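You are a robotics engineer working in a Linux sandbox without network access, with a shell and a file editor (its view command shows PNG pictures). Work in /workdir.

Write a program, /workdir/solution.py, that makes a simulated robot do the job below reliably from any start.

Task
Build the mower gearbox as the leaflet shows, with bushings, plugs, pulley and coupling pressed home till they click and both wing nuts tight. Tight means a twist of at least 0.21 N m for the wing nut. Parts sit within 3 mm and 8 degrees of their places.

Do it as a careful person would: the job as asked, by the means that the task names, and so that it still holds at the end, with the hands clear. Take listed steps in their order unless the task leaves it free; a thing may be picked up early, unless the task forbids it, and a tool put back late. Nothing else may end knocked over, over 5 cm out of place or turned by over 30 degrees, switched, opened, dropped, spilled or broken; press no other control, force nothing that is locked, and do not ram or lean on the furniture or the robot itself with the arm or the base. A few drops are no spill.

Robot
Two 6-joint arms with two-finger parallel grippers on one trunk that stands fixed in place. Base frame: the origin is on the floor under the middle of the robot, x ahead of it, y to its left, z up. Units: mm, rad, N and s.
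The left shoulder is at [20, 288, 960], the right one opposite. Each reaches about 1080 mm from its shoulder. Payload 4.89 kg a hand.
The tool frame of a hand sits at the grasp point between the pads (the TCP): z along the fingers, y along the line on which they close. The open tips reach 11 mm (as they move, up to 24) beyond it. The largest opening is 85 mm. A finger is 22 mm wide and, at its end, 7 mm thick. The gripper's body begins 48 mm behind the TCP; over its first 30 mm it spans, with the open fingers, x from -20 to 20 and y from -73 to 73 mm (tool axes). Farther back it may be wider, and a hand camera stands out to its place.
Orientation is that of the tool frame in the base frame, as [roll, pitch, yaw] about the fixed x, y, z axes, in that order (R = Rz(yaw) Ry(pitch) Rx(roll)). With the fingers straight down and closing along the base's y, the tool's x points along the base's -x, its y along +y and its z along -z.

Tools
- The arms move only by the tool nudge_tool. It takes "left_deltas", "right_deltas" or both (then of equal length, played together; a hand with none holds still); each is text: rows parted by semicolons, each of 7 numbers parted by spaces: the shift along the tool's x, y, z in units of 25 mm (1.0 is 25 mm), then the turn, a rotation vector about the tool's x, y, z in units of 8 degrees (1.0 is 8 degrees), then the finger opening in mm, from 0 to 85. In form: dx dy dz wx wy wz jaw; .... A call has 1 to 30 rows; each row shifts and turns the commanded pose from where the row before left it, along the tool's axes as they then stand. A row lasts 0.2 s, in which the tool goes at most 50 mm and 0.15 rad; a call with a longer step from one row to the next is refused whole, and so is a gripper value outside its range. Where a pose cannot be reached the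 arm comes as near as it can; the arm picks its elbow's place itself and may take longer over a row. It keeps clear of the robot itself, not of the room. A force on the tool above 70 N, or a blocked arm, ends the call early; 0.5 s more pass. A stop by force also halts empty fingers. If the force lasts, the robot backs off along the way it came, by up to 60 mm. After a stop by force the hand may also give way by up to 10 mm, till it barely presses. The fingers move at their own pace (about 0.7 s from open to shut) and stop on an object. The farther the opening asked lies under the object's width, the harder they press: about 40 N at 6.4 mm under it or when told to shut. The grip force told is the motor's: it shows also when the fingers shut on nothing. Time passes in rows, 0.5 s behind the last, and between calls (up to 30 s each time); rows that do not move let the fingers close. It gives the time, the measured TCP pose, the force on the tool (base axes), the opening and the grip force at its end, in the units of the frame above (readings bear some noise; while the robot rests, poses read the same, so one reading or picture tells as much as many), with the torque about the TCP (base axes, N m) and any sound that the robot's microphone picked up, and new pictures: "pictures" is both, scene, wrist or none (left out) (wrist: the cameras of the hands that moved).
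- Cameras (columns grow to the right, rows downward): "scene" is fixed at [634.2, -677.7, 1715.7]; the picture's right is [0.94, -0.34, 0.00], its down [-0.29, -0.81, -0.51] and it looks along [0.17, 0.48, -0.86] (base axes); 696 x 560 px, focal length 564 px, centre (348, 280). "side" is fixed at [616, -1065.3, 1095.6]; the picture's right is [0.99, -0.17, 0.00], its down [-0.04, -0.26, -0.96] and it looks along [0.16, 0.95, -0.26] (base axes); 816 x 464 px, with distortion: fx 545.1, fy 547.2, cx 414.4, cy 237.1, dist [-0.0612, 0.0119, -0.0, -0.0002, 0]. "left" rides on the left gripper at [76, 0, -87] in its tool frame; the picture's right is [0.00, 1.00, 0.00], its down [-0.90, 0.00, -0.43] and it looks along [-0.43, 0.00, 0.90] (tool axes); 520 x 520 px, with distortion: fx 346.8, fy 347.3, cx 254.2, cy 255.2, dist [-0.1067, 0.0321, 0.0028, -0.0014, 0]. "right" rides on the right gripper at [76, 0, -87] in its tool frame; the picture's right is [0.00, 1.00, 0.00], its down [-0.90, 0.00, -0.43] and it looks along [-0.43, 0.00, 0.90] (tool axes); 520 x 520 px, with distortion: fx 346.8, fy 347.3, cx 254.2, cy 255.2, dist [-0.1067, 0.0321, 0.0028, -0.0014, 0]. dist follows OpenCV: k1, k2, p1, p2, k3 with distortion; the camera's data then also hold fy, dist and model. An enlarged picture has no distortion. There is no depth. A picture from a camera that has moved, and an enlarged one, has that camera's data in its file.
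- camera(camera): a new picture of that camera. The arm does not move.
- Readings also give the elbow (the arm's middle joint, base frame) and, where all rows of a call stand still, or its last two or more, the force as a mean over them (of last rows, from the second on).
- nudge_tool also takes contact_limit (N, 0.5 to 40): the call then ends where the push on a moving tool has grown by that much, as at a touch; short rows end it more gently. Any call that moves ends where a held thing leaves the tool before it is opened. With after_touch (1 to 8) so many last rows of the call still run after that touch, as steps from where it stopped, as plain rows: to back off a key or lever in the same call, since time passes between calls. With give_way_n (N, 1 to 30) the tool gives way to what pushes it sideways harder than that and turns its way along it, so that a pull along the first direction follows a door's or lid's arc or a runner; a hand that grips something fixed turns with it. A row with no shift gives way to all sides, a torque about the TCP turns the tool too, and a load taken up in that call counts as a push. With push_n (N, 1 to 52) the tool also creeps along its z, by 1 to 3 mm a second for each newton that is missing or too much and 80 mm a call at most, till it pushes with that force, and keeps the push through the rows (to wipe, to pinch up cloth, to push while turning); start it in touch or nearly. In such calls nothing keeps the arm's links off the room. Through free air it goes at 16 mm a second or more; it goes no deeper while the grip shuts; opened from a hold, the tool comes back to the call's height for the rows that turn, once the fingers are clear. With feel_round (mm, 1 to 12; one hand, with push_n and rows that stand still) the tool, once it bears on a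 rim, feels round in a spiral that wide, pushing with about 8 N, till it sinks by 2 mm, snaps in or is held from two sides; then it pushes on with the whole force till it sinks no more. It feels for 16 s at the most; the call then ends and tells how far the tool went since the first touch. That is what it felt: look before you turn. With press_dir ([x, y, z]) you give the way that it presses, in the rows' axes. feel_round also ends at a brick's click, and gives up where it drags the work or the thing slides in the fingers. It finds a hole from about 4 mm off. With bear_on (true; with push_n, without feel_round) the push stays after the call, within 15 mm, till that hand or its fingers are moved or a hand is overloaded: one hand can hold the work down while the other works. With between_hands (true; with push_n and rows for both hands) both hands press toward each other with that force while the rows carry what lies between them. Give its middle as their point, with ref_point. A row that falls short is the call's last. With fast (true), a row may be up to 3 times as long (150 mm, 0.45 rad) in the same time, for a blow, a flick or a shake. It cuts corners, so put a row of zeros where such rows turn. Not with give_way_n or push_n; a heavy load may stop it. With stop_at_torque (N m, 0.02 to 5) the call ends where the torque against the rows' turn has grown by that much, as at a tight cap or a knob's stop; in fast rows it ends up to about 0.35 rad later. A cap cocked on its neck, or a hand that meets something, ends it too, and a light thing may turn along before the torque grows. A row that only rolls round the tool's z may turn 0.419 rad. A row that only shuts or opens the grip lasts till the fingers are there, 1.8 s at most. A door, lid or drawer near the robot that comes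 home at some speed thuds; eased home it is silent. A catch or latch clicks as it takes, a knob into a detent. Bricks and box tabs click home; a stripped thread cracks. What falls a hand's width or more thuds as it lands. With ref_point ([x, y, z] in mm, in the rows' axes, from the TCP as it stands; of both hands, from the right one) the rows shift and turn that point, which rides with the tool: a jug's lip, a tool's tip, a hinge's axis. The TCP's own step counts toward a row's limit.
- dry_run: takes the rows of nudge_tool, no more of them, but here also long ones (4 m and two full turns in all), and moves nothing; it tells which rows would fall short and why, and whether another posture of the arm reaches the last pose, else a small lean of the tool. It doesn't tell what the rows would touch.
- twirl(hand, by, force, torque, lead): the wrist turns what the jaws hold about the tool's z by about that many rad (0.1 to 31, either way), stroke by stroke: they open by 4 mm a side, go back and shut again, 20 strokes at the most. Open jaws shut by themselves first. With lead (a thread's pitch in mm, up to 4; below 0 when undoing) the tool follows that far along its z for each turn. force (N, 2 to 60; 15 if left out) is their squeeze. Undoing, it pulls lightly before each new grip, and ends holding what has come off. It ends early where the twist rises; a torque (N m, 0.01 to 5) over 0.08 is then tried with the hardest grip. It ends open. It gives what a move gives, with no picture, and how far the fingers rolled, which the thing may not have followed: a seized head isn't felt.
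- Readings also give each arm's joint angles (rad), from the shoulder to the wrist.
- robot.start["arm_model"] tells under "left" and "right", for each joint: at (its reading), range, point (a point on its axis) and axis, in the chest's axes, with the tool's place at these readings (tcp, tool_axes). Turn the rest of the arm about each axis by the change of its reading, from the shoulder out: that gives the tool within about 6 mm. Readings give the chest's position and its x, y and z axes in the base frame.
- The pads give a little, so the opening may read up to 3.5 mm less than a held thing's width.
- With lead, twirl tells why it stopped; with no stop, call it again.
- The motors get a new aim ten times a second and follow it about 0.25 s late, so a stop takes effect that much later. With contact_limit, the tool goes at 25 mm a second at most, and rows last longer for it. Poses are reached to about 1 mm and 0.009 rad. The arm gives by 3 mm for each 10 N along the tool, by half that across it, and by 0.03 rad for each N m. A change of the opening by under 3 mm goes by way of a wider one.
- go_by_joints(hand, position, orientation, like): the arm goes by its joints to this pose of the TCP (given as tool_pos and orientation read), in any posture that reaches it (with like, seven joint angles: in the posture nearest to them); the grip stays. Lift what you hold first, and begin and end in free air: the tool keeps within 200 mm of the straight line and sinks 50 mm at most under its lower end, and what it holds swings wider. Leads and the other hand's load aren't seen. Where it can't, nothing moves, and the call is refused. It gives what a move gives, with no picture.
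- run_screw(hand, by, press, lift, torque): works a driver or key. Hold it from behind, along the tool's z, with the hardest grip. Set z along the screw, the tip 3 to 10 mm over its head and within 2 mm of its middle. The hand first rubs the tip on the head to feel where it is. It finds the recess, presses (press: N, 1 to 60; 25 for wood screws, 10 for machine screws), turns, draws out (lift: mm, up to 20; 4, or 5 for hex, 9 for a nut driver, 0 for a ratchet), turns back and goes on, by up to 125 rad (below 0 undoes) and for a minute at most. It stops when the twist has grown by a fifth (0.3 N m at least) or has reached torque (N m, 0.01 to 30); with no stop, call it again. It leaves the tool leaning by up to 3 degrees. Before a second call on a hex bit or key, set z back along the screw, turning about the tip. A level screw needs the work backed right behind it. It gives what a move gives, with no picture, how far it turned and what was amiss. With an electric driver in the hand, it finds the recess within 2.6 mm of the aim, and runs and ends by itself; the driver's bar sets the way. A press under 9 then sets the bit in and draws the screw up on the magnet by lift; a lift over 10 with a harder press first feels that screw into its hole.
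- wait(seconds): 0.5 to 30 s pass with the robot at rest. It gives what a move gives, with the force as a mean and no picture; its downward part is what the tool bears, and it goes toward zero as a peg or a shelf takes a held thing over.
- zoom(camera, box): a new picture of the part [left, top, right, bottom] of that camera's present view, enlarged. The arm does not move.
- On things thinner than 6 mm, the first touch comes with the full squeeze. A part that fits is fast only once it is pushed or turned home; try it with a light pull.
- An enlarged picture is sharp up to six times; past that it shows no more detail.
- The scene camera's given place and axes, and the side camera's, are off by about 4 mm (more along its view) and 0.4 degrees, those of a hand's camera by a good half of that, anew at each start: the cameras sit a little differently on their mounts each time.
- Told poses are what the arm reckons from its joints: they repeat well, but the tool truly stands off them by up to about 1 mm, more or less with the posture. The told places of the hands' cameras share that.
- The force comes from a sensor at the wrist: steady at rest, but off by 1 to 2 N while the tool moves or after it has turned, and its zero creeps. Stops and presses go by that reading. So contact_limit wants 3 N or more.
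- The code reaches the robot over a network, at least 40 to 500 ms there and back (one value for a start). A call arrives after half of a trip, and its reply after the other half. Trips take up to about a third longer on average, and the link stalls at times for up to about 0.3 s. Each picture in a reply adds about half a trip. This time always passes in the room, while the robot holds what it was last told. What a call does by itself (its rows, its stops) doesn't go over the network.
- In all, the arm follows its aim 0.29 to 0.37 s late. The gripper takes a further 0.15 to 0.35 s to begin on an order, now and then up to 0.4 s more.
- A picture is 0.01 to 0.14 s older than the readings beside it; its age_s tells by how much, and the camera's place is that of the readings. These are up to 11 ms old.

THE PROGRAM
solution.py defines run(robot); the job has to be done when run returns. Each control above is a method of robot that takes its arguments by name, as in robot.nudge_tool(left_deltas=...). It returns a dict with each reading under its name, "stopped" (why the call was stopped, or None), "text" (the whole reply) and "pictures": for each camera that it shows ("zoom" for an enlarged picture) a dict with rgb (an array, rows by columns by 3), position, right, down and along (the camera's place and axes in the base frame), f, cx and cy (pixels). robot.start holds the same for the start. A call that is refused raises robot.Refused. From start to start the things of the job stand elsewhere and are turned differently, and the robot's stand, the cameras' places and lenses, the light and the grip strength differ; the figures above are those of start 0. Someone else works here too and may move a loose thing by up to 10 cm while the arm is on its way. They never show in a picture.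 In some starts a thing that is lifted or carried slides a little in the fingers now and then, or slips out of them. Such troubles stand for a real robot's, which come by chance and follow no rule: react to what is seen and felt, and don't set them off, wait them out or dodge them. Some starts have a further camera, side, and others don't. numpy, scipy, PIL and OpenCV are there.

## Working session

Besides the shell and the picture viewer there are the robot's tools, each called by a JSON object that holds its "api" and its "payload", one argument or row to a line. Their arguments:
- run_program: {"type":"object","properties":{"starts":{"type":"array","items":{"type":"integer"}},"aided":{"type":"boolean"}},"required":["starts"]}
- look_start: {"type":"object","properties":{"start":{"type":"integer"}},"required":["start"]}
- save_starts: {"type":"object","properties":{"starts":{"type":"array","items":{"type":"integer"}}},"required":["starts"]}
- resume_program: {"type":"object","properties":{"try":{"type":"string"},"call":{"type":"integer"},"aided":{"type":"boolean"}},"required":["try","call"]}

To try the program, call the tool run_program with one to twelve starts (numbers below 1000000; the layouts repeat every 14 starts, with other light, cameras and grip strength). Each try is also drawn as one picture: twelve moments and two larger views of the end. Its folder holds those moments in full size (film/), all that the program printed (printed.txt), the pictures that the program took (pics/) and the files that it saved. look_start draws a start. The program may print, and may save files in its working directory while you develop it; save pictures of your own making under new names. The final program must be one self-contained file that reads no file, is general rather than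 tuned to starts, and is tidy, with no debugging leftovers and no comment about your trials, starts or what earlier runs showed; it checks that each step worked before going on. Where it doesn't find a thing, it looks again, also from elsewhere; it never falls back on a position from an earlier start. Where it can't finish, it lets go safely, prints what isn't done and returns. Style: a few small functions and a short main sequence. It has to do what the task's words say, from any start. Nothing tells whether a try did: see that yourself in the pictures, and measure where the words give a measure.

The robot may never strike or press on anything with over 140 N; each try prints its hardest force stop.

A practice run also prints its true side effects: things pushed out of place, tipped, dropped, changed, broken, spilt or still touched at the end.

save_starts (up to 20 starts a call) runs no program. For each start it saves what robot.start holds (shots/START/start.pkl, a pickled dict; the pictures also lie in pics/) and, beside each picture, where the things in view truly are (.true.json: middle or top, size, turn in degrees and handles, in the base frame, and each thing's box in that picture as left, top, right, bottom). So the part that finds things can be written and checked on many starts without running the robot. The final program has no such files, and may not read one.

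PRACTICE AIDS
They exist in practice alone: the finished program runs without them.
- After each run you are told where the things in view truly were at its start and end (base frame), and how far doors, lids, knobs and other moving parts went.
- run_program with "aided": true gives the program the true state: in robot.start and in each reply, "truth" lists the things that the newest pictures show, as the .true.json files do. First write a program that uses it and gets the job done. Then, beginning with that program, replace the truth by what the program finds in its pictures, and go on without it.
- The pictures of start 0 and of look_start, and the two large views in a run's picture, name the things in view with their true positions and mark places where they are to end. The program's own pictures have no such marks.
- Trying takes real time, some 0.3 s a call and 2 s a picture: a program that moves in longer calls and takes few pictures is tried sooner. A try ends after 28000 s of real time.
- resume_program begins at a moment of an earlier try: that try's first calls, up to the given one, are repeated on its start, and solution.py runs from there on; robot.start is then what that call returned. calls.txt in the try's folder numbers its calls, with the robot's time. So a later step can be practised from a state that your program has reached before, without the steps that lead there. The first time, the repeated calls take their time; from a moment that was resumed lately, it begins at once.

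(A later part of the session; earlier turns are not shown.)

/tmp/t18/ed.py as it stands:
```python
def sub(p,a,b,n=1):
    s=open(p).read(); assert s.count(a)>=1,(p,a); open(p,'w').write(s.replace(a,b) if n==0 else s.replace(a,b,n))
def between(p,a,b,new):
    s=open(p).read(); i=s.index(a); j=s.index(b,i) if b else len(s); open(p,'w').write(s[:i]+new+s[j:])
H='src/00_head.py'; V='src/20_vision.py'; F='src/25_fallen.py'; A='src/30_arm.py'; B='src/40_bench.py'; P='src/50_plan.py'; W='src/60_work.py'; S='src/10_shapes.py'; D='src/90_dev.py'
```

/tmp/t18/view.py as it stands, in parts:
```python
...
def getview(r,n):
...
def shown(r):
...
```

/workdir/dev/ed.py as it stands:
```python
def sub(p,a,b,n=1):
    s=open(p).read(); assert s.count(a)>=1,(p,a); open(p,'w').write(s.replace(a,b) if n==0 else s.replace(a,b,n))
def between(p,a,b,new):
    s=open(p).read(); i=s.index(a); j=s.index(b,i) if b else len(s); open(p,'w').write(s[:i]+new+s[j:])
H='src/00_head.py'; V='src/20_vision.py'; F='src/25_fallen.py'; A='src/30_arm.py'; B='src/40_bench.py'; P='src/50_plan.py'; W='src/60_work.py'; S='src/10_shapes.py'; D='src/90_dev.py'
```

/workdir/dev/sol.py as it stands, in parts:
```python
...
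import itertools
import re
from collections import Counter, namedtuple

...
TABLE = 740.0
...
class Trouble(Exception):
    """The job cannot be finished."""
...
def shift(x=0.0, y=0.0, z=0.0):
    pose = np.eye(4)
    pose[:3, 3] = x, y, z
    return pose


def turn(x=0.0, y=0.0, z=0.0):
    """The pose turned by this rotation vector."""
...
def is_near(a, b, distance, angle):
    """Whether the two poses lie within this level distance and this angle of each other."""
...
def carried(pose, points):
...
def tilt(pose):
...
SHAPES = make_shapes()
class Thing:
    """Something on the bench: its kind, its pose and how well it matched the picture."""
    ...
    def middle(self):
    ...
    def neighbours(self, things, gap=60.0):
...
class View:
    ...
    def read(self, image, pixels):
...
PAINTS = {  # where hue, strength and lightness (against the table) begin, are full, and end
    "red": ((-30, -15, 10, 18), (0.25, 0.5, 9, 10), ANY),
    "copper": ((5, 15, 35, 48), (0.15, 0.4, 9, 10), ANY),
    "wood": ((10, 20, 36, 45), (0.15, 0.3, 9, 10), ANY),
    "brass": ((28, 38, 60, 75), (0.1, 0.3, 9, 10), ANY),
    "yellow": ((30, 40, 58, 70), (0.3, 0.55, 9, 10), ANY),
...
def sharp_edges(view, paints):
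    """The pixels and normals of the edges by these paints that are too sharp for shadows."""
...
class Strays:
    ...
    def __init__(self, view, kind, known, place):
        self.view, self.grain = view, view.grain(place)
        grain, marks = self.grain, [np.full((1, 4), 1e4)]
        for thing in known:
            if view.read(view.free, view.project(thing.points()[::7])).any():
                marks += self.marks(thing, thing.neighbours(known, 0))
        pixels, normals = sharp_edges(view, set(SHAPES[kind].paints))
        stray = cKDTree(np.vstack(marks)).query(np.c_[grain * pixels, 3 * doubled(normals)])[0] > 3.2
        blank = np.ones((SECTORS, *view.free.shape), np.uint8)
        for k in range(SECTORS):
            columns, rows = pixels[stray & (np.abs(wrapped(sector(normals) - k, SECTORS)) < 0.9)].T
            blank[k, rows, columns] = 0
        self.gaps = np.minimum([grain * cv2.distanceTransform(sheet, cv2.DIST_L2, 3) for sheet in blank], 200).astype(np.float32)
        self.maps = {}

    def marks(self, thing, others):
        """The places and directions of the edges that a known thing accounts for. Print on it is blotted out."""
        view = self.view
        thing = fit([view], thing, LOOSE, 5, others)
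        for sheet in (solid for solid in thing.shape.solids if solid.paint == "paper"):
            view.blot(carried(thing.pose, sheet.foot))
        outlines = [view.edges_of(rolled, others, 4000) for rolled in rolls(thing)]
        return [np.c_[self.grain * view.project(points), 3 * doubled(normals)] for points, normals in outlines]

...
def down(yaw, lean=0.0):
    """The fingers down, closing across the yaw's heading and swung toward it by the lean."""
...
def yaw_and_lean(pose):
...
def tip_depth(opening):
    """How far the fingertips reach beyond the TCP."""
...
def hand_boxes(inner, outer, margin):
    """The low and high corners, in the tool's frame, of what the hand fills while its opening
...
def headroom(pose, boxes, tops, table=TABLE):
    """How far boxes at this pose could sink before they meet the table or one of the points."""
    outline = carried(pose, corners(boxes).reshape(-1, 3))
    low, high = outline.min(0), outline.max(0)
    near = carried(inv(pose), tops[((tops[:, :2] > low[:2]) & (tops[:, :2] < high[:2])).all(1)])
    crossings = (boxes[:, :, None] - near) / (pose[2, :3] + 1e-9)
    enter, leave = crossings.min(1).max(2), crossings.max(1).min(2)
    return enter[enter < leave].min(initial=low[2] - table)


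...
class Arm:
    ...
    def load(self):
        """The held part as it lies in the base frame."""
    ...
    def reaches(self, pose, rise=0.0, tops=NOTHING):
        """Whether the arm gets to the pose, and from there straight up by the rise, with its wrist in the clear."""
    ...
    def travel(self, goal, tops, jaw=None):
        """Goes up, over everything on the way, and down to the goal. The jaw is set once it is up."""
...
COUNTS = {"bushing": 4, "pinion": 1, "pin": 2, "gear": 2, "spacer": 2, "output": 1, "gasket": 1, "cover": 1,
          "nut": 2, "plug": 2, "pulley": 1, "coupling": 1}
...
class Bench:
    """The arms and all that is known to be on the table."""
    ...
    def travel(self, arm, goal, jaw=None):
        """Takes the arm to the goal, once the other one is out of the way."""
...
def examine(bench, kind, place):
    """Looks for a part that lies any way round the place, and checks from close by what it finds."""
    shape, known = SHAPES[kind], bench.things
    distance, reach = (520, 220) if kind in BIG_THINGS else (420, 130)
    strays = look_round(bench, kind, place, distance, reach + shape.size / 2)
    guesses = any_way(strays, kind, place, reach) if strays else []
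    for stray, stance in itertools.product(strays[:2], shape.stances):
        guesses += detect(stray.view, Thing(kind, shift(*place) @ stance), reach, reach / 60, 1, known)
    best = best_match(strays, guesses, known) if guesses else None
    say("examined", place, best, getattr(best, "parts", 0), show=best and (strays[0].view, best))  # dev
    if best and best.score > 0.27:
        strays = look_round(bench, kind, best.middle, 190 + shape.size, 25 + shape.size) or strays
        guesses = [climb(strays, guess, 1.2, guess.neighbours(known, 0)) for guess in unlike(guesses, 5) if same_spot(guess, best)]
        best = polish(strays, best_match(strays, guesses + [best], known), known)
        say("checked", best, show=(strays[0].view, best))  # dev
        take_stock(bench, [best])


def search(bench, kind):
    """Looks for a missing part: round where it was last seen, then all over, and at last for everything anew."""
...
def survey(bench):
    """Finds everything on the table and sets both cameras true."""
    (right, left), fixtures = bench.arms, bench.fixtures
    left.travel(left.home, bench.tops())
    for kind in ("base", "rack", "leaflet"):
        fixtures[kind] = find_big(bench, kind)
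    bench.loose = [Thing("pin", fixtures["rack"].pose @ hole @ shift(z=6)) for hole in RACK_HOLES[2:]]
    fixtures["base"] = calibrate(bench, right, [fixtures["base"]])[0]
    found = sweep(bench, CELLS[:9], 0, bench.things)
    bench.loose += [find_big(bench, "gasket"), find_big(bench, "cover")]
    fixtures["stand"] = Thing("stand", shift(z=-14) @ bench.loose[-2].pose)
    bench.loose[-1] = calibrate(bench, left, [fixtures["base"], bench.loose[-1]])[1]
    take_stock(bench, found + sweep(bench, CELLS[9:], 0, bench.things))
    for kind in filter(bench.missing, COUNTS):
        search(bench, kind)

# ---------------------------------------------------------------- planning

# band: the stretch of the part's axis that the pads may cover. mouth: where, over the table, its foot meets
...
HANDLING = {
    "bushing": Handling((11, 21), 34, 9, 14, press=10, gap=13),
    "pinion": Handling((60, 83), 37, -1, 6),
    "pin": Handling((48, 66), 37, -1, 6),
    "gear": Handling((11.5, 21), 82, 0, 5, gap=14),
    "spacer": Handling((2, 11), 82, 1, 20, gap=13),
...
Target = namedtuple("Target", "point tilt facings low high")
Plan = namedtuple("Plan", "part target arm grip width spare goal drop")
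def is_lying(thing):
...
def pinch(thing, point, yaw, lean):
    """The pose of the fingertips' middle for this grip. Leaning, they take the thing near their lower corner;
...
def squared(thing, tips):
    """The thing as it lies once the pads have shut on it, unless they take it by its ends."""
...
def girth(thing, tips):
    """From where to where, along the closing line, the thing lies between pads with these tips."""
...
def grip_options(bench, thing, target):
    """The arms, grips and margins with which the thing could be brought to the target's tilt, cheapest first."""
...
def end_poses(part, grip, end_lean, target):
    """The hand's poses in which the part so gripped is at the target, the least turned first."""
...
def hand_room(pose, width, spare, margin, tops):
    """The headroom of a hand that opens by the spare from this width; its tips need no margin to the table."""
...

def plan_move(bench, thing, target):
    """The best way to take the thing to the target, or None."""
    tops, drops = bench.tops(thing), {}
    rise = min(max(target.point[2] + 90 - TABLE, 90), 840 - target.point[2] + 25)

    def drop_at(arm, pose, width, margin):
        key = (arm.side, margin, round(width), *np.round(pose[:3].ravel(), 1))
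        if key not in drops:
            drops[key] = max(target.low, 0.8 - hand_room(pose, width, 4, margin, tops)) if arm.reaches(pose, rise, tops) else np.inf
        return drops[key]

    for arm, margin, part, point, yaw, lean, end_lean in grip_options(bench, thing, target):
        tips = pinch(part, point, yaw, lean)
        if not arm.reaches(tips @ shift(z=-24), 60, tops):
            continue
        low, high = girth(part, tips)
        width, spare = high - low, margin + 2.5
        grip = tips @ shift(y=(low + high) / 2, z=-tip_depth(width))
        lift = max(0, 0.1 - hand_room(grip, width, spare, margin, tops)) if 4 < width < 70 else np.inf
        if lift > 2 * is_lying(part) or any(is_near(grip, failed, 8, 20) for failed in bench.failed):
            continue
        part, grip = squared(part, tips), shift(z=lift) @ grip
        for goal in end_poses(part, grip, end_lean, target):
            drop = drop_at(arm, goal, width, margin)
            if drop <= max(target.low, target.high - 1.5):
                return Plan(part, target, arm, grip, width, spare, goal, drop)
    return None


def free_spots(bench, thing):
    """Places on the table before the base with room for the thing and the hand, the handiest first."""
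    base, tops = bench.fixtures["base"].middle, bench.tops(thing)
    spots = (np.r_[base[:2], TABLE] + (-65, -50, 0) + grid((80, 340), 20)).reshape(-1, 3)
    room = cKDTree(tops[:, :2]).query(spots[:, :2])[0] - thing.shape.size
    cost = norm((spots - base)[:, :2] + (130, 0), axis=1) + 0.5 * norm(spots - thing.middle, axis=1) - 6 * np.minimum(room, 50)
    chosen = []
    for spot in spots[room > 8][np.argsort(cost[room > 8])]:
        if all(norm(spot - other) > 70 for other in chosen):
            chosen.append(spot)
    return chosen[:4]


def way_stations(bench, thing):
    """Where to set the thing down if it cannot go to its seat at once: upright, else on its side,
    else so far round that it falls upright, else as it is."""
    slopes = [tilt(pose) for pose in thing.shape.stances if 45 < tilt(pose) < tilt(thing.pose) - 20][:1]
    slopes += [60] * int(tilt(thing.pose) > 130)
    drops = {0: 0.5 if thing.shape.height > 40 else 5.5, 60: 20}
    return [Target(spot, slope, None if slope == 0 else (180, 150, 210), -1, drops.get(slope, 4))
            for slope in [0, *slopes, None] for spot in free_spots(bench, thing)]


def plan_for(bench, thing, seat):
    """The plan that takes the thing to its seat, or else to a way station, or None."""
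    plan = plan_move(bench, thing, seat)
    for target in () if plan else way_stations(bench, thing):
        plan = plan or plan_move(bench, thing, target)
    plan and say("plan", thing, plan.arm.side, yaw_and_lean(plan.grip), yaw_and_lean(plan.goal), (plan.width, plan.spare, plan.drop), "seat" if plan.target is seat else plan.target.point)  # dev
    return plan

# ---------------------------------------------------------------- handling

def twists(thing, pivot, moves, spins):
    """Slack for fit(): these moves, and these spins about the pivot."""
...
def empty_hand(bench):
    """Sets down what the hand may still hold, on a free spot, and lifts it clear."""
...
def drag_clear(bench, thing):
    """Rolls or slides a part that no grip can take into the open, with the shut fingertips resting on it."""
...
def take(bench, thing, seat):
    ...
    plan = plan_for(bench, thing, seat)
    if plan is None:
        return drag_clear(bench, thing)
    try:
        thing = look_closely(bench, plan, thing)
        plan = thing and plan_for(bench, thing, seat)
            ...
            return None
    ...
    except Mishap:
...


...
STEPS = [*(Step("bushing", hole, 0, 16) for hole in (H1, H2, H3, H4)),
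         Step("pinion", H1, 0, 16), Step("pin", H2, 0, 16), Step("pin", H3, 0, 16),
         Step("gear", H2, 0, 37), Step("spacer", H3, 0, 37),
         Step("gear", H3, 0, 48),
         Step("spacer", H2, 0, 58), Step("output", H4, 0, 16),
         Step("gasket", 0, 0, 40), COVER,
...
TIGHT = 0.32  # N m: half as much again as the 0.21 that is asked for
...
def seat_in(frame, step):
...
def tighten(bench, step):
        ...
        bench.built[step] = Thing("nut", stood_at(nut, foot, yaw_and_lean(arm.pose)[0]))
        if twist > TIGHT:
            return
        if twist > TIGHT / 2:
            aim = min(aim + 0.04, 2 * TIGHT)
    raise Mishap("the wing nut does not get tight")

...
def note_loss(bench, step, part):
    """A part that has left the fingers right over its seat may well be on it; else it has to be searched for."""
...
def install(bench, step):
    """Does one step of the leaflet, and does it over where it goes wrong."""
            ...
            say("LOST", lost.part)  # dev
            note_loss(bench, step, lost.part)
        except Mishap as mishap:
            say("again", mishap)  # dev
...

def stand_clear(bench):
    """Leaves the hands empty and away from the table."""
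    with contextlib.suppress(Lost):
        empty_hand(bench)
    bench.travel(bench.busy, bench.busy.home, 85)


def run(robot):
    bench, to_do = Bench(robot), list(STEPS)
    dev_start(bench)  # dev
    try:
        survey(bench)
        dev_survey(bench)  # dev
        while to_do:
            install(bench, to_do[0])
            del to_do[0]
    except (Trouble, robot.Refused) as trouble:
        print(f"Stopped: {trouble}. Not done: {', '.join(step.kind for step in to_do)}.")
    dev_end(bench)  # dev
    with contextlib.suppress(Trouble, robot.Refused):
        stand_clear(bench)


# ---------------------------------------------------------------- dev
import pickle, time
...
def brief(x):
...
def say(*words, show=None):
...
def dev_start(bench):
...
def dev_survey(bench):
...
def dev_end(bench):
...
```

View /workdir/pics/m.png

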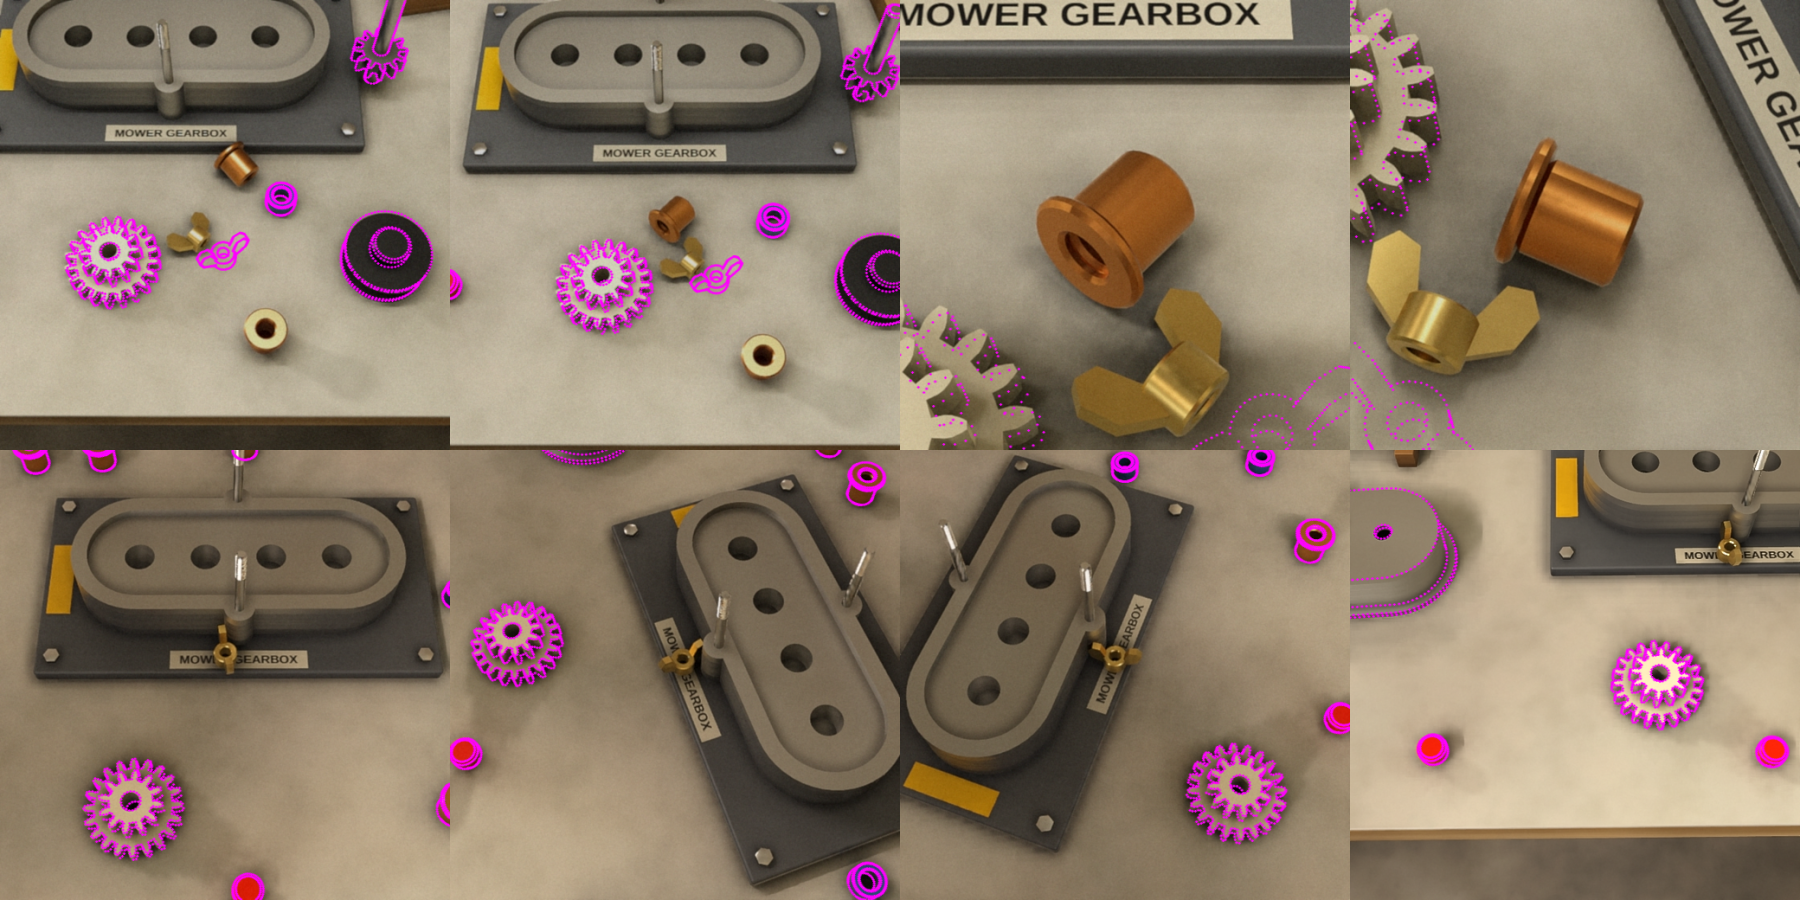

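```bash
cd /workdir/dev; export OMP_NUM_THREADS=1 OPENBLAS_NUM_THREADS=1; grep -h -B1 "picked" ../runs/03[36]*/log.txt ../runs/040*/log.txt 2>/dev/null | grep -A1 -E "plan nut.* t[0-9] .*\(3[01]\." | grep -v "^--" | cut -c1-150; cat > t27.py <<'EOF'
from view import *
import sol,time,cProfile,pstats
sol.say=lambda *a,**k:None
st=pickle.load(open('../shots/0/start.pkl','rb'))
class R: start=st
def setup(r,n,tag):
    v=getview(r,n); s=[s for s in shown(r) if s[0]==tag and s[1]<=n][-1]; th=Thing(s[2],s[3]); th.sure=True
    b=Bench(R); b.fixtures={(t.kind if k<4 else k):t for k,t in enumerate(v.fixed)}; b.loose=[t for t in v.loose if not(t.kind==th.kind and norm(t.middle-th.middle)<15)]+[th]
    step=[s for s in STEPS if s.kind==th.kind][-1]; how=HANDLING[th.kind]; seat=seat_in(b.fixtures['base'],step)
    return b,th,Target(seat[:3,3],0,None,how.low,how.high)
def hops(b,th,T):
    txt=brief(th)
    for hop in range(4):
        t0=time.process_time(); p=plan_for(b,th,T); txt+=' [%.0fs]'%(time.process_time()-t0)
        if not p: txt+='DRAG'; break
        txt+='%s %.0f>%.0f%s w%.0f d%.0f'%(p.arm.side[0],yaw_and_lean(p.grip)[1],yaw_and_lean(p.goal)[1],'!'*int(p.spare<5),p.width,p.drop)
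        if p.target is T: break
        b.loose.remove(th); th=Thing(th.kind,p.goal@inv(p.grip)@p.part.pose); b.loose.append(th); txt+=' t%.0f %s'%(tilt(th.pose),brief(th.middle[:2]))
    print(txt,flush=True)
if __name__=='__main__':
    p=cProfile.Profile(); b,th,T=setup('040_start413',64,'close'); p.enable(); plan_for(b,th,T); p.disable(); pstats.Stats(p).sort_stats('cumtime').print_stats(16)
EOF
python3 t27.py | cut -c1-130
```

```text
 666 plan nut(747.8 -119.6 740.0 y-87 t0 s0.70) left [-176.6 -0.0] [-180.0 -0.0] (31.68 4.00 4.50) seat 
 672 picked 31.6 (31.68 31.68) [-0.6 0.4 0.2] 
 349 plan nut(746.7 54.5 740.1 y66 t1 s0.73) left [-24.4 35.0] [-15.0 34.3] (31.68 6.50 4.50) seat 
 357 picked 31.4 (31.68 31.68) [-0.1 -0.3 0.5] 
1869 plan nut(715.0 -259.4 740.4 y50 t1 s0.74) right [-40.3 -0.0] [-30.0 -0.4] (31.68 6.50 4.50) seat 
1877 picked 0.0 (31.68 31.68) [-0.2 0.1 -0.7] 
         2242818 function calls (2242810 primitive calls) in 12.689 seconds

   Ordered by: cumulative time
   List reduced from 215 to 16 due to restriction <16>

   ncalls  tottime  percall  cumtime  percall filename:lineno(function)
        1    0.000    0.000   12.689   12.689 /workdir/dev/sol.py:1475(plan_for)
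        7    0.077    0.011   12.560    1.794 /workdir/dev/sol.py:1423(plan_move)
     3096    1.881    0.001    5.444    0.002 /workdir/dev/sol.py:908(headroom)
     1974    0.014    0.000    4.928    0.002 /workdir/dev/sol.py:1418(hand_room)
    72017    0.507    0.000    3.465    0.000 /workdir/dev/sol.py:51(turn)
    37882    3.133    0.000    3.133    0.000 {method 'reduce' of 'numpy.ufunc' objects}
    72017    2.584    0.000    2.584    0.000 {Rodrigues}
    40867    0.451    0.000    2.501    0.000 /workdir/dev/sol.py:875(slant)
     4268    0.049    0.000    2.417    0.001 /workdir/dev/sol.py:969(reaches)
        7    0.155    0.022    2.386    0.341 /workdir/dev/sol.py:1393(grip_options)
    25673    0.100    0.000    1.766    0.000 /workdir/dev/sol.py:880(yaw_and_lean)
     7877    0.274    0.000    1.582    0.000 /workdir/dev/sol.py:959(posture)
    11110    0.011    0.000    1.358    0.000 {method 'max' of 'numpy.ndarray' objects}
    14988    0.020    0.000    1.301    0.000 {method 'min' of 'numpy.ndarray' objects}
     3061    0.160    0.000    1.298    0.000 /workdir/dev/sol.py:1353(pinch)
```

```bash
cd /workdir/dev; export OMP_NUM_THREADS=1 OPENBLAS_NUM_THREADS=1; cp -r src src_040; cp sol.py sol_old.py; python3 - <<'EOF'
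from ed import *
sub(H,'''    pose = np.eye(4)
    pose[:3, :3] = cv2.Rodrigues(np.radians([x, y, z]))[0]
    return pose
''','''    angle = math.hypot(x, y, z)
    scale = math.sin(math.radians(angle / 2)) / max(angle, 1e-12)
    w, x, y, z = math.cos(math.radians(angle / 2)), scale * x, scale * y, scale * z
    return np.array([[1 - 2 * (y * y + z * z), 2 * (x * y - z * w), 2 * (x * z + y * w), 0],
                     [2 * (x * y + z * w), 1 - 2 * (x * x + z * z), 2 * (y * z - x * w), 0],
                     [2 * (x * z - y * w), 2 * (y * z + x * w), 1 - 2 * (x * x + y * y), 0],
                     [0, 0, 0, 1]], float)
''')
sub(H,"import re\n","import math\nimport re\n")
between(A,"    near = carried(inv(pose), tops[","    return enter[enter < leave]",'''    near = carried(inv(pose), tops[((tops[:, :2] > low[:2]) & (tops[:, :2] < high[:2])).all(1)])
    up = pose[2, :3] + 1e-9
    first, last = np.sort(boxes / up, axis=1).transpose(1, 2, 0)[..., None] - (near / up).T[:, None].copy()
    enter, leave = first.max(0), last.min(0)
''')
between(P,"def plan_move(","def free_spots(",'''def plan_move(bench, thing, targets):
    """The best way to take the thing to one of the targets, which differ only in their place, or None."""
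    tops, drops, first = bench.tops(thing), {}, targets[0]
    rise = min(max(first.point[2] + 90 - TABLE, 90), 840 - first.point[2] + 25)

    def drop_at(arm, pose, width, margin):
        key = (arm.side, margin, round(width), *np.round(pose[:3].ravel(), 1))
        if key not in drops:
            drops[key] = 0.8 - hand_room(pose, width, 4, margin, tops) if arm.reaches(pose, rise, tops) else np.inf
        return max(first.low, drops[key])

    for arm, margin, part, point, yaw, lean, end_lean in grip_options(bench, thing, first):
        tips = pinch(part, point, yaw, lean)
        if not arm.reaches(tips @ shift(z=-24), 60, tops):
            continue
        low, high = girth(part, tips)
        width, spare = high - low, margin + 2.5
        grip = tips @ shift(y=(low + high) / 2, z=-tip_depth(width))
        lift = max(0, 0.1 - hand_room(grip, width, spare, margin, tops)) if 4 < width < 70 else np.inf
        if lift > 2 * is_lying(part) or any(is_near(grip, failed, 8, 20) for failed in bench.failed):
            continue
        part, grip = squared(part, tips), shift(z=lift) @ grip
        for target in targets:
            for goal in end_poses(part, grip, end_lean, target):
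                drop = drop_at(arm, goal, width, margin)
                if drop <= max(target.low, target.high - 1.5):
                    return Plan(part, target, arm, grip, width, spare, goal, drop)
    return None


''')
between(P,"def way_stations(",None,'''def way_stations(bench, thing):
    """Groups of targets for a thing that cannot go to its seat at once: upright, else on its side,
    else so far round that it falls upright, else on its side from higher up, else elsewhere as it is."""
    sides = [tilt(pose) for pose in thing.shape.stances if 45 < tilt(pose) < tilt(thing.pose) - 20][:1]
    endings = [(0, 0.5 if thing.shape.height > 40 else 5.5), *((side, 4) for side in sides)]
    if tilt(thing.pose) > 130:
        endings += [(60, 20), *((side, 12) for side in sides)]
    spots = free_spots(bench, thing)
    elsewhere = [spot for spot in spots if norm((spot - thing.middle)[:2]) > 40]
    return [[Target(spot, slope, None if slope == 0 else (180, 150, 210), -1, high)
             for spot in (elsewhere if slope is None else spots)] for slope, high in [*endings, (None, 4)]]


def plan_for(bench, thing, seat):
    """The plan that takes the thing to its seat, or else to a way station, or None."""
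    plan = plan_move(bench, thing, [seat])
    for targets in () if plan else filter(None, way_stations(bench, thing)):
        plan = plan or plan_move(bench, thing, targets)
    plan and say("plan", thing, plan.arm.side, yaw_and_lean(plan.grip), yaw_and_lean(plan.goal), (plan.width, plan.spare, plan.drop), "seat" if plan.target is seat else plan.target.point)  # dev
    return plan
''')
# print on the base's label only confuses colourless parts
sub(F,'''                marks += self.marks(thing, thing.neighbours(known, 0))
        pixels, normals = sharp_edges(view, set(SHAPES[kind].paints))
''','''                marks += self.marks(thing, thing.neighbours(known, 0), thing.kind == "leaflet" or not coloured)
        pixels, normals = sharp_edges(view, paints)
''')
sub(F,'''        grain, marks = self.grain, [np.full((1, 4), 1e4)]
''','''        grain, marks, paints = self.grain, [np.full((1, 4), 1e4)], set(SHAPES[kind].paints)
        coloured = all(PAINTS[paint][0] for paint in paints)
''')
sub(F,'''    def marks(self, thing, others):
        """The places and directions of the edges that a known thing accounts for. Print on it is blotted out."""''','''    def marks(self, thing, others, print_misleads):
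        """The places and directions of the edges that a known thing accounts for. Misleading print is blotted out."""''')
sub(F,'''if solid.paint == "paper"):''','''if solid.paint == "paper" and print_misleads):''')
sub(B,"if best and best.score > 0.27:","if best and best.score > 0.24:")
EOF
cat src/[0-9]*.py > sol.py; python3 - <<'EOF'
import sol,sol_old,numpy as np
r=np.random.default_rng(0)
print(max(abs(sol.turn(*a)-sol_old.turn(*a)).max() for a in r.normal(size=(200,3))*100), sol.turn())
t=r.uniform(-80,80,(3000,3))*(1,1,.3)+(800,0,765); b=sol.hand_boxes(20,40,3)
print(max(abs(sol.headroom(p,b,t)-sol_old.headroom(p,b,t)) for p in [sol.shift(800+r.normal()*60,r.normal()*60,830)@sol.down(r.uniform(-180,180),r.choice([0,20,-50])) for _ in range(200)]), sol.headroom(sol.shift(0,0,900)@sol.down(0),b,sol.NOTHING))
EOF
cat > t28.py <<'EOF'
from t27 import *
for r in sys.argv[1:]:
    r='040_start'+r
    for s in shown(r):
        if s[0]=='checked' and tilt(s[3])>20 and not (r.endswith('410') and 150<s[1]<175): hops(*setup(r,s[1],'checked'))
EOF
python3 t28.py 410 413 > o1.txt & python3 t28.py 411 412 > o2.txt; wait; cat o1.txt o2.txt
```

```text
1.1796119636642288e-15 [[1. 0. 0. 0.]
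 [0. 1. 0. 0.]
 [0. 0. 1. 0.]
 [0. 0. 0. 1.]]
7.105427357601002e-15 136.0
nut(766.0 203.4 758.9 y-98 t179 s1.00) [0s]l -50>40 w14 d1 t90 [724.7 159.7] [0s]l -40>50 w14 d4
bushing(725.8 -98.6 748.8 y90 t81 s1.00) [1s]r -0>-0 w23 d-1 t81 [704.7 139.7] [0s]r -60>21 w24 d12
plug(709.1 -69.8 744.8 y-19 t64 s1.00) [4s]DRAG
plug(705.1 -64.6 744.8 y-22 t64 s1.00) [3s]r 25>25! w18 d-1 t58 [724.7 39.7] [0s]r 40>-18 w16 d2
coupling(725.1 -38.1 753.8 y-167 t92 s1.00) [1s]r -0>-0! w37 d-1 t93 [724.7 39.7] [0s]r -40>53 w26 d8
coupling(731.6 25.6 753.0 y22 t89 s1.00) [0s]r -40>49 w26 d8
nut(734.7 71.6 747.0 y36 t88 s1.00) [0s]r -25>63 w32 d4
bushing(738.9 -100.2 748.9 y37 t81 s1.00) [0s]r -0>-0 w24 d-1 t81 [724.7 39.7] [0s]r -60>21 w24 d12
bushing(733.3 -65.9 748.8 y40 t81 s1.00) [1s]r -50>31 w24 d12
plug(737.0 -163.1 747.9 y10 t90 s1.00) [0s]r -50>40! w16 d2
bushing(713.6 78.5 748.8 y143 t81 s1.00) [1s]l -50>31! w24 d12
plug(860.0 115.5 754.6 y140 t180 s1.00) [3s]l -50>40 w16 d10 t90 [724.6 119.0] [0s]l -40>50 w16 d2
coupling(915.7 -162.3 753.0 y-15 t90 s1.00) [0s]r -35>55 w26 d8
bushing(643.8 -161.8 749.0 y38 t81 s1.00) [0s]r -60>21 w24 d12
bushing(739.6 -195.5 748.9 y-40 t81 s1.00) [1s]r -0>-0! w23 d-1 t81 [725.1 -80.6] [0s]r -50>31 w24 d12
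plug(711.2 5.6 754.8 y-177 t179 s1.00) [7s]DRAG
plug(726.0 -20.9 754.7 y161 t179 s1.00) [4s]r 45>-44 w16 d5 t90 [685.1 -220.6] [0s]r -40>50 w16 d2
coupling(694.9 -226.2 753.6 y-129 t92 s1.00) [0s]r -40>52 w26 d8
nut(736.2 -18.3 747.2 y30 t92 s1.00) [0s]r -0>-0 w19 d-1 t92 [705.1 19.4] [0s]l -40>52 w32 d4
nut(744.3 -20.1 747.0 y-0 t87 s1.00) [0s]r -0>-0 w19 d-1 t87 [705.1 19.4] [0s]l -35>52 w32 d4
bushing(752.3 -147.4 763.8 y147 t152 s1.00) [0s]r 40>-32 w18 d0 t80 [685.1 -220.6] [0s]l -50>30 w24 d12
plug(696.1 -239.0 748.0 y157 t90 s1.00) [0s]r -40>50 w16 d2
bushing(721.8 -70.5 749.1 y-39 t80 s1.00) [0s]r -0>-0 w24 d-1 t80 [704.7 99.3] [1s]r -50>30! w24 d12
plug(747.6 -231.5 748.7 y35 t89 s1.00) [1s]r -0>-0 w15 d-1 t89 [724.7 -140.7] [0s]r -40>49 w16 d2
bushing(719.9 -214.6 749.6 y-41 t81 s1.00) [1s]r -0>-0 w23 d-1 t81 [684.7 -80.7] [1s]r -45>36 w24 d12
plug(722.1 83.0 748.6 y-19 t90 s1.00) [0s]l -40>50 w16 d2
plug(719.0 79.9 748.7 y-19 t89 s1.00) [3s]DRAG
plug(723.5 100.8 755.4 y153 t180 s1.00) [2s]r -65>25! w16 d0 t90 [684.7 119.3] [0s]r -40>50 w16 d2
```

```bash
cd /workdir/dev; export OMP_NUM_THREADS=1 OPENBLAS_NUM_THREADS=1; python3 - <<'EOF'
from ed import *
sub(W,'''    if plan is None:
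        return drag_clear(bench, thing)
''','''    if plan is None:
        drag_clear(bench, thing)
        return None
''')
sub(B,'''    for kind in filter(bench.missing, COUNTS):
        search(bench, kind)
''','''    for kind in filter(bench.missing, COUNTS):
        search(bench, kind)
    for kind in filter(bench.missing, COUNTS):
        raise Trouble(f"a {kind} was not found")
''')
sub(B,'''    for kind in filter(bench.missing, COUNTS):
        raise Trouble(f"a {kind} was not found")
''','''    if any(map(bench.missing, COUNTS)):
        raise Trouble(f"not every {' or '.join(filter(bench.missing, COUNTS))} was found")
''')
sub(W,'''        if twist > TIGHT:
            return
''','''        if twist > TIGHT:
            print(f"Wing nut tightened to {twist:.2f} N m.")
            return
''')
sub(W,'''            note_loss(bench, step, lost.part)
''','''            print(f"Trying again: {lost}.")
            note_loss(bench, step, lost.part)
''')
between(W,"def stand_clear(",None,'''def stand_clear(bench):
    """Leaves the hands empty and away from the table."""
    with contextlib.suppress(Mishap):
        empty_hand(bench)
    bench.travel(bench.busy, bench.busy.home, 85)


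def run(robot):
    bench, to_do = Bench(robot), list(STEPS)
    dev_start(bench)  # dev
    try:
        survey(bench)
        dev_survey(bench)  # dev
        while to_do:
            install(bench, to_do[0])
            del to_do[0]
        print("The gearbox is built.")
    except (Trouble, robot.Refused) as trouble:
        print(f"Stopped: {trouble}. Not done: {', '.join(step.kind for step in to_do)}.")
    finally:
        dev_end(bench)  # dev
        with contextlib.suppress(Trouble, robot.Refused):
            stand_clear(bench)
''')
EOF
cat > final.py <<'EOF'
# builds the delivered file: no dev lines, even spacing
import glob,re,sys
parts=[''.join(l for l in open(p) if not l.rstrip().endswith('# dev')).strip('\n') for p in sorted(glob.glob('/workdir/dev/src/[0-8]*.py'))]
text=re.sub(r'\n{4,}','\n\n\n','\n\n\n'.join(parts))+'\n'
open(sys.argv[1] if len(sys.argv)>1 else '/workdir/solution.py','w').write(text)
EOF
python3 final.py fin.py; cat src/[0-9]*.py > sol.py; grep -nE "\bDEV\b|\bsay\(|\blog\(|keep_view|dev_|pickle|open\(" fin.py; wc -l fin.py; awk 'length>125' fin.py | wc -l; awk 'length>130{print NR": "length}' fin.py; python3 -m pyflakes fin.py 2>&1 | head; python3 - <<'EOF'
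import ast,re,builtins
s=open('fin.py').read(); t=ast.parse(s)
defs=[n.name for n in ast.walk(t) if isinstance(n,(ast.FunctionDef,ast.ClassDef))]+[x.id for n in t.body if isinstance(n,ast.Assign) for tg in n.targets for x in ast.walk(tg) if isinstance(x,ast.Name)]+[a.asname or a.name for n in t.body if isinstance(n,(ast.Import,ast.ImportFrom)) for a in n.names]
print('unused:',[d for d in defs if len(re.findall(r'\b'+d+r'\b',s))<2 and d!='run'])
import symtable
def und(tab,g):
    for sy in tab.get_symbols():
        if sy.is_global() and sy.is_referenced() and sy.get_name() not in g and not hasattr(builtins,sy.get_name()): print('undefined',tab.get_name(),sy.get_name())
    for c in tab.get_children(): und(c,g)
und(symtable.symtable(s,'f','exec'),set(defs))
EOF
cat mock.py | head -70
```

```text
1941 fin.py
11
367: 133
771: 131
1259: 131
1345: 146
python3.13: No module named pyflakes
unused: []
undefined top k
undefined top side
undefined top x
undefined top kind
undefined top row
undefined top y
undefined top half
undefined top at
undefined top cost
undefined top a
# control-flow smoke test with a kinematic stand-in and stubbed vision: mock.py LAYOUT SEED FAULTRATE
import sys,io,contextlib
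from data import *
import sol
s,seed,rate=int(sys.argv[1]),int(sys.argv[2]),float(sys.argv[3]); rng=np.random.default_rng(seed)
BIG=pickle.load(open('BIG.pkl','rb')); st=pickle.load(open('../shots/0/start.pkl','rb')); B=BIG[s]
lf=max((B['leaflet'],B['leafletL']),key=lambda p:-abs(p[0,3]-1045))
fix=[Thing('base',B['base']),Thing('rack',B['rack']),Thing('leaflet',lf),Thing('stand',shift(z=-14)@B['gasket'])]
W=[t for t in load(s)['things'] if t.kind not in('cover','gasket','pin')]+[Thing('cover',B['cover']),Thing('gasket',B['gasket'])]
W+=[Thing('pin',B['rack']@h@shift(z=6)) for h in RACK_HOLES[2:]]
def free(t,near=None,r=60):
    pts=np.vstack([o.points() for o in fix+W if o is not t])
    for k in range(3000):
        p=np.array([rng.uniform(640,1040),rng.uniform(-580,300)]) if near is None else near[:2]+rng.uniform(-1,1,2)*(r+k/10)
        if norm(pts[:,:2]-p,axis=1).min()>t.span+20 and 630<p[0]<1080: return p
def put(t,stance,near=None):
    t.pose=turn(z=rng.uniform(0,360))@stance; p=free(t,near); t.pose=shift(*p-t.middle[:2],TABLE)@t.pose
for k,n in COUNTS.items():
    while sum(t.kind==k for t in W)<n: t=Thing(k,np.eye(4)); put(t,np.eye(4)); W.append(t)
seats={st_:seat_in(fix[0],st_) for st_ in STEPS}; on={}; clicked=set(); turned={}
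class R:
    Refused=KeyError
    start=st; clock=0; P={}; held={}; w={'left':85.,'right':85.}
    def __init__(s):
        for a in ('left','right'):
            s.P[a]=campose(st['pictures'][a])@inv(TOLD_MOUNT)
    def reply(s,stop=None,heard='',tq=0):
        r=dict(stopped=stop,text=heard,clock=s.clock)
        for a in s.P:
            r.update({a+'_tool_pos':s.P[a][:3,3]-((campose(st['pictures'][a])@inv(TOLD_MOUNT))[:3,3]-st[a+'_tool_pos'])*0,a+'_orientation':Rotation.from_matrix(s.P[a][:3,:3]).as_euler('xyz'),a+'_grip_width':s.w[a],a+'_torque':[0,0,tq],a+'_contact_force':[0,0,0]})
        return r
    def seat_of(s,t):
        for k,p in seats.items():
            if k.kind==t.kind and norm((p-t.pose)[:2,3])<3 and t.pose[2,3]>TABLE+10: return k
    def nudge_tool(s,contact_limit=None,stop_at_torque=None,feel_round=None,**kw):
        a='left' if 'left_deltas' in kw else 'right'; rows=np.array([r.split() for r in kw[a+'_deltas'].split(';')],float); heard=''; tq=0
        assert len(rows)<=30 and 0<=rows[:,6].min() and rows[:,6].max()<=85 and (contact_limit is None or .5<=contact_limit<=40)
        for r in rows:
            s.clock+=.2; roll=not r[:5].any()
            assert norm(r[:3])<=2.001 and np.radians(norm(r[3:6])*8)<=(.419 if roll else .15),r
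            old=s.P[a]; s.P[a]=old@shift(*r[:3]*25)@turn(*r[3:6]*8); h=s.held.get(a)
            if r[6]==0 and not h and s.w[a]>0:
                s.w[a]=0
                for t in W:
                    if norm(t.middle-s.P[a][:3,3])<110:
                        lo,hi=girth(t,s.P[a]@shift(z=24))
                        if lo<-1.5 and hi>1.5 and not(contact_limit or len(rows)>1):
                            s.held[a]=(t,inv(s.P[a])@t.pose); s.w[a]=hi-lo
                            if t in on and t.kind!='nut': del on[t]
                            break
            elif r[6]>0:
                s.w[a]=r[6]
                if h:
                    t=s.held.pop(a)[0]; k=s.seat_of(t)
                    if k and t not in on:
                        on[t]=k; t.pose=stood_at(t,seats[k][:3,3]+UP*(6*(t.kind=='nut')+(5 if HANDLING[t.kind].press else 0)))
                        if rng.random()<rate/2 and clicked and len(on)<13: clicked.remove(next(iter(clicked))); heard='heard: pop'; print('  ## pop')
                        if rng.random()<rate/3: t.pose=shift(z=8)@t.pose; print('  ## high')
                    elif not k: t.pose=shift(z=TABLE-t.points()[:,2].min())@t.pose
            elif h:
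                t=h[0]
                if t.kind=='nut' and t in on and not roll and len(rows)==2: continue
                if t.kind=='nut' and t in on and roll and turned.get(t,0)>=0:
                    turned[t]=turned.get(t,0)+r[5]*8; tq=max(0,turned[t]-2160)*.011; t.pose=t.moved(-UP*r[5]*8/360,-UP*r[5]*8).pose
                    if stop_at_torque and tq>stop_at_torque: return s.reply('torque grew',tq=tq)
                    continue
                if t in on: del on[t]; turned[t]=0
                t.pose=s.P[a]@h[1]
                if contact_limit and rng.random()<rate/2: return s.reply('changed by as much')
                if rng.random()<rate/25:
```

```bash
cd /workdir/dev; export OMP_NUM_THREADS=1 OPENBLAS_NUM_THREADS=1; tail -45 mock.py; (timeout 400 python3 t21.py > o1.txt 2>&1 &) ; rm -rf ../devf; mkdir ../devf; cp mock.py data.py mont.py BIG.pkl ../devf/; cp fin.py ../devf/sol.py; cd ../devf; timeout 300 python3 mock.py 101 1 0.1 2>&1 | tail -22 | cut -c1-200
```

```text
                    continue
                if t in on: del on[t]; turned[t]=0
                t.pose=s.P[a]@h[1]
                if contact_limit and rng.random()<rate/2: return s.reply('changed by as much')
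                if rng.random()<rate/25:
                    del s.held[a]; s.w[a]=0; S=t.shape.stances if t.kind not in BIG_THINGS else [np.eye(4)]; S=[p for p in S if tilt(p)<135]
                    put(t,S[rng.integers(len(S))],t.middle); print('  ## slip',brief(t)); return s.reply('left')
            if contact_limit and not h and r[2]>0:
                tip=carried(s.P[a],UP*24)
                for t in reversed(list(on)):
                    if norm((tip-t.middle)[:2])<12 and s.w[a]<15 and s.w[a] in(0,13,14) and t.kind not in('pin','gasket') and tip[2]<t.pose[2,3]+t.shape.height and len(rows)>1 and contact_limit!=10.5:
                        t.pose[2,3]=seats[on[t]][2,3]; new=[o for o in on if HANDLING[o.kind].press and on[o].along==on[t].along and o not in clicked]
                        clicked.update(new); s.P[a][2,3]=t.pose[2,3]+t.shape.height+24
                        return s.reply('changed by as much','heard: '+', '.join(['snap']*len(new)))
        return s.reply(None,heard,tq)
    def zoom(s,camera,box):
        T=s.P[camera]@TOLD_MOUNT; s.clock+=1
        assert 0<=min(box) and max(box)<=520,box
        if rng.random()<rate/6:
            c=[t for t in W if t not in on and t.kind not in('pin','gasket') and all(t is not h[0] for h in s.held.values())]
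            t=min(c,key=lambda t:norm(t.middle-T[:3,3]),default=None)
            if t is not None and on and norm(t.middle-s.P[camera][:3,3])<90 and not s.held: put(t,np.eye(4),t.middle); print('  ## moved',brief(t))
        return dict(text='',pictures=dict(zoom=dict(rgb=np.full((40,40,3),200,np.uint8),f=30,cx=20,cy=20,position=T[:3,3],right=T[:3,0],down=T[:3,1],along=T[:3,2])))
def nearest(t,reach):
    c=[o for o in fix+W if o.kind==t.kind and norm((o.middle-t.middle)[:2])<reach and abs(tilt(o.pose)-tilt(t.pose))<20 or o.kind==t.kind and o.shape.two_way and norm(o.middle-t.middle)<3]
    return sorted(c,key=lambda o:norm(o.middle-t.middle))
def _fit(view,t,slack=None,reach=2,others=()):
    c=nearest(t,13)
    if not c: return Thing(t.kind,t.pose,.1)
    return Thing(t.kind,t.pose if c[0].shape.two_way and norm(c[0].middle-t.middle)<1 or t.kind=='cover' and c[0] in on and abs((c[0].pose-t.pose)[2,3])<1 else c[0].pose.copy(),.7)
class _S:
    def __init__(s,view,*a): s.view=view
sol.Strays=_S; sol.climb=lambda strays,t,*a:t
sol.any_way=lambda strays,kind,place,reach:[Thing(o.kind,o.pose.copy(),.6) for o in W if o.kind==kind and o not in on and norm((o.middle-place)[:2])<reach and not any(same_spot(o,k) for k in DEV['bench'].loose)]
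sol.best_match=lambda strays,g,known:Thing(g[0].kind,g[0].pose,g[0].score)
sol.fit=_fit; sol.locate=lambda view,t,reach,swing=0,slack=None,others=():_fit(view,t)
def _cand(view,t,reach,step,swing,others=(),least=0,upon=()):
    if upon: floor(t.middle+grid(reach,step*5),upon)
    return [Thing(o.kind,o.pose.copy(),.7) for o in nearest(t,reach*1.3) if o not in on and abs(o.pose[2,3]-t.pose[2,3])<25]
sol.candidates=_cand; sol.scan=lambda view,t,moves,step,others=():np.zeros(len(moves)); sol.adjust_mount=lambda shots,things:(np.eye(4),things)
sol.keep_view=lambda arm,view,reply:None
def _say(*w,show=None):
    if w[0] in('STEP','search','LOST','set down','END') or w[0]=='plan' and (tilt(w[1].pose)>10 or not isinstance(w[-1],str)): print(*map(brief,w))
sol.say=_say; sol.log=lambda *a:None
r=R(); r.start=dict(st,**r.reply()); sol.run(r); print('clock %.0f'%r.clock,len(on),len(clicked))
    install(bench, to_do[0])
    ~~~~~~~^^^^^^^^^^^^^^^^^
  File "/workdir/devf/sol.py", line 1912, in install
    place(bench, step)
    ~~~~~^^^^^^^^^^^^^
  File "/workdir/devf/sol.py", line 1758, in place
    insert(bench, plan, step)
    ~~~~~~^^^^^^^^^^^^^^^^^^^
  File "/workdir/devf/sol.py", line 1732, in insert
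    bench.travel(arm, shift(z=mouth + 14) @ plan.goal)
    ~~~~~~~~~~~~^^^^^^^^^^^^^^^^^^^^^^^^^^^^^^^^^^^^^^
  File "/workdir/devf/sol.py", line 1148, in travel
    arm.travel(goal, self.tops(), jaw)
    ~~~~~~~~~~^^^^^^^^^^^^^^^^^^^^^^^^
  File "/workdir/devf/sol.py", line 1061, in travel
    arrived = self.send(rows + self.rows(way + way[-1:], 33.0) + self.rows([way[-1], goal, goal], 20.0))
  File "/workdir/devf/sol.py", line 989, in send
    reply = self.robot.nudge_tool(**{f"{self.side}_deltas": text}, **options)
  File "/workdir/devf/mock.py", line 72, in nudge_tool
    put(t,S[rng.integers(len(S))],t.middle); print('  ## slip',brief(t)); return s.reply('left')
                                                               ^^^^^
NameError: name 'brief' is not defined
```

```bash
cd /workdir/devf; export OMP_NUM_THREADS=1 OPENBLAS_NUM_THREADS=1; sed -i "s/^import sol$/import sol\nbrief=lambda t:t.kind+' t%.0f'%tilt(t.pose); DEV={}; _s=sol.survey\ndef _sv(b): DEV['bench']=b; _s(b)\nsol.survey=_sv/" mock.py; for a in "101 1 0.1" "105 2 0.15"; do timeout 250 python3 mock.py $a 2>&1 | tail -22 | cut -c1-120 | tr '\n' ';'; echo; done; cat ../dev/o1.txt | awk '{print}' | grep -cE "."; grep -E "Error|FAIL|Traceback" ../dev/o1.txt; tail -3 ../dev/o1.txt
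```

```text
  ## high;  ## slip pin t0;Trying again: the pin has left the fingers.;  ## slip spacer t0;Trying again: the spacer has left the fingers.;Trying again: the spacer is not on its seat.;Wing nut tightened to 0.46 N m.;Wing nut tightened to 0.46 N m.;The gearbox is built.;clock 875 20 8;
  ## slip pin t0;Trying again: the pin has left the fingers.;Trying again: the pin is not on its seat.;  ## slip pin t90;Trying again: the pin has left the fingers.;Trying again: the pin is not on its seat.;  ## slip gasket t0;Trying again: the gasket has left the fingers.;Trying again: the gasket is not on its seat.;  ## slip cover t0;Trying again: the cover has left the fingers.;Trying again: the cover is not on its seat.;Wing nut tightened to 0.46 N m.;Wing nut tightened to 0.46 N m.;  ## high;  ## slip plug t0;Trying again: the plug has left the fingers.;  ## slip coupling t90;Trying again: the coupling has left the fingers.;Trying again: the coupling is not on its seat.;The gearbox is built.;clock 1313 20 8;
81
multiprocessing.pool.RemoteTraceback: 
Traceback (most recent call last):
AttributeError: 'NoneType' object has no attribute 'grip'
Traceback (most recent call last):
AttributeError: 'NoneType' object has no attribute 'grip'
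    raise self._value
AttributeError: 'NoneType' object has no attribute 'grip'
```

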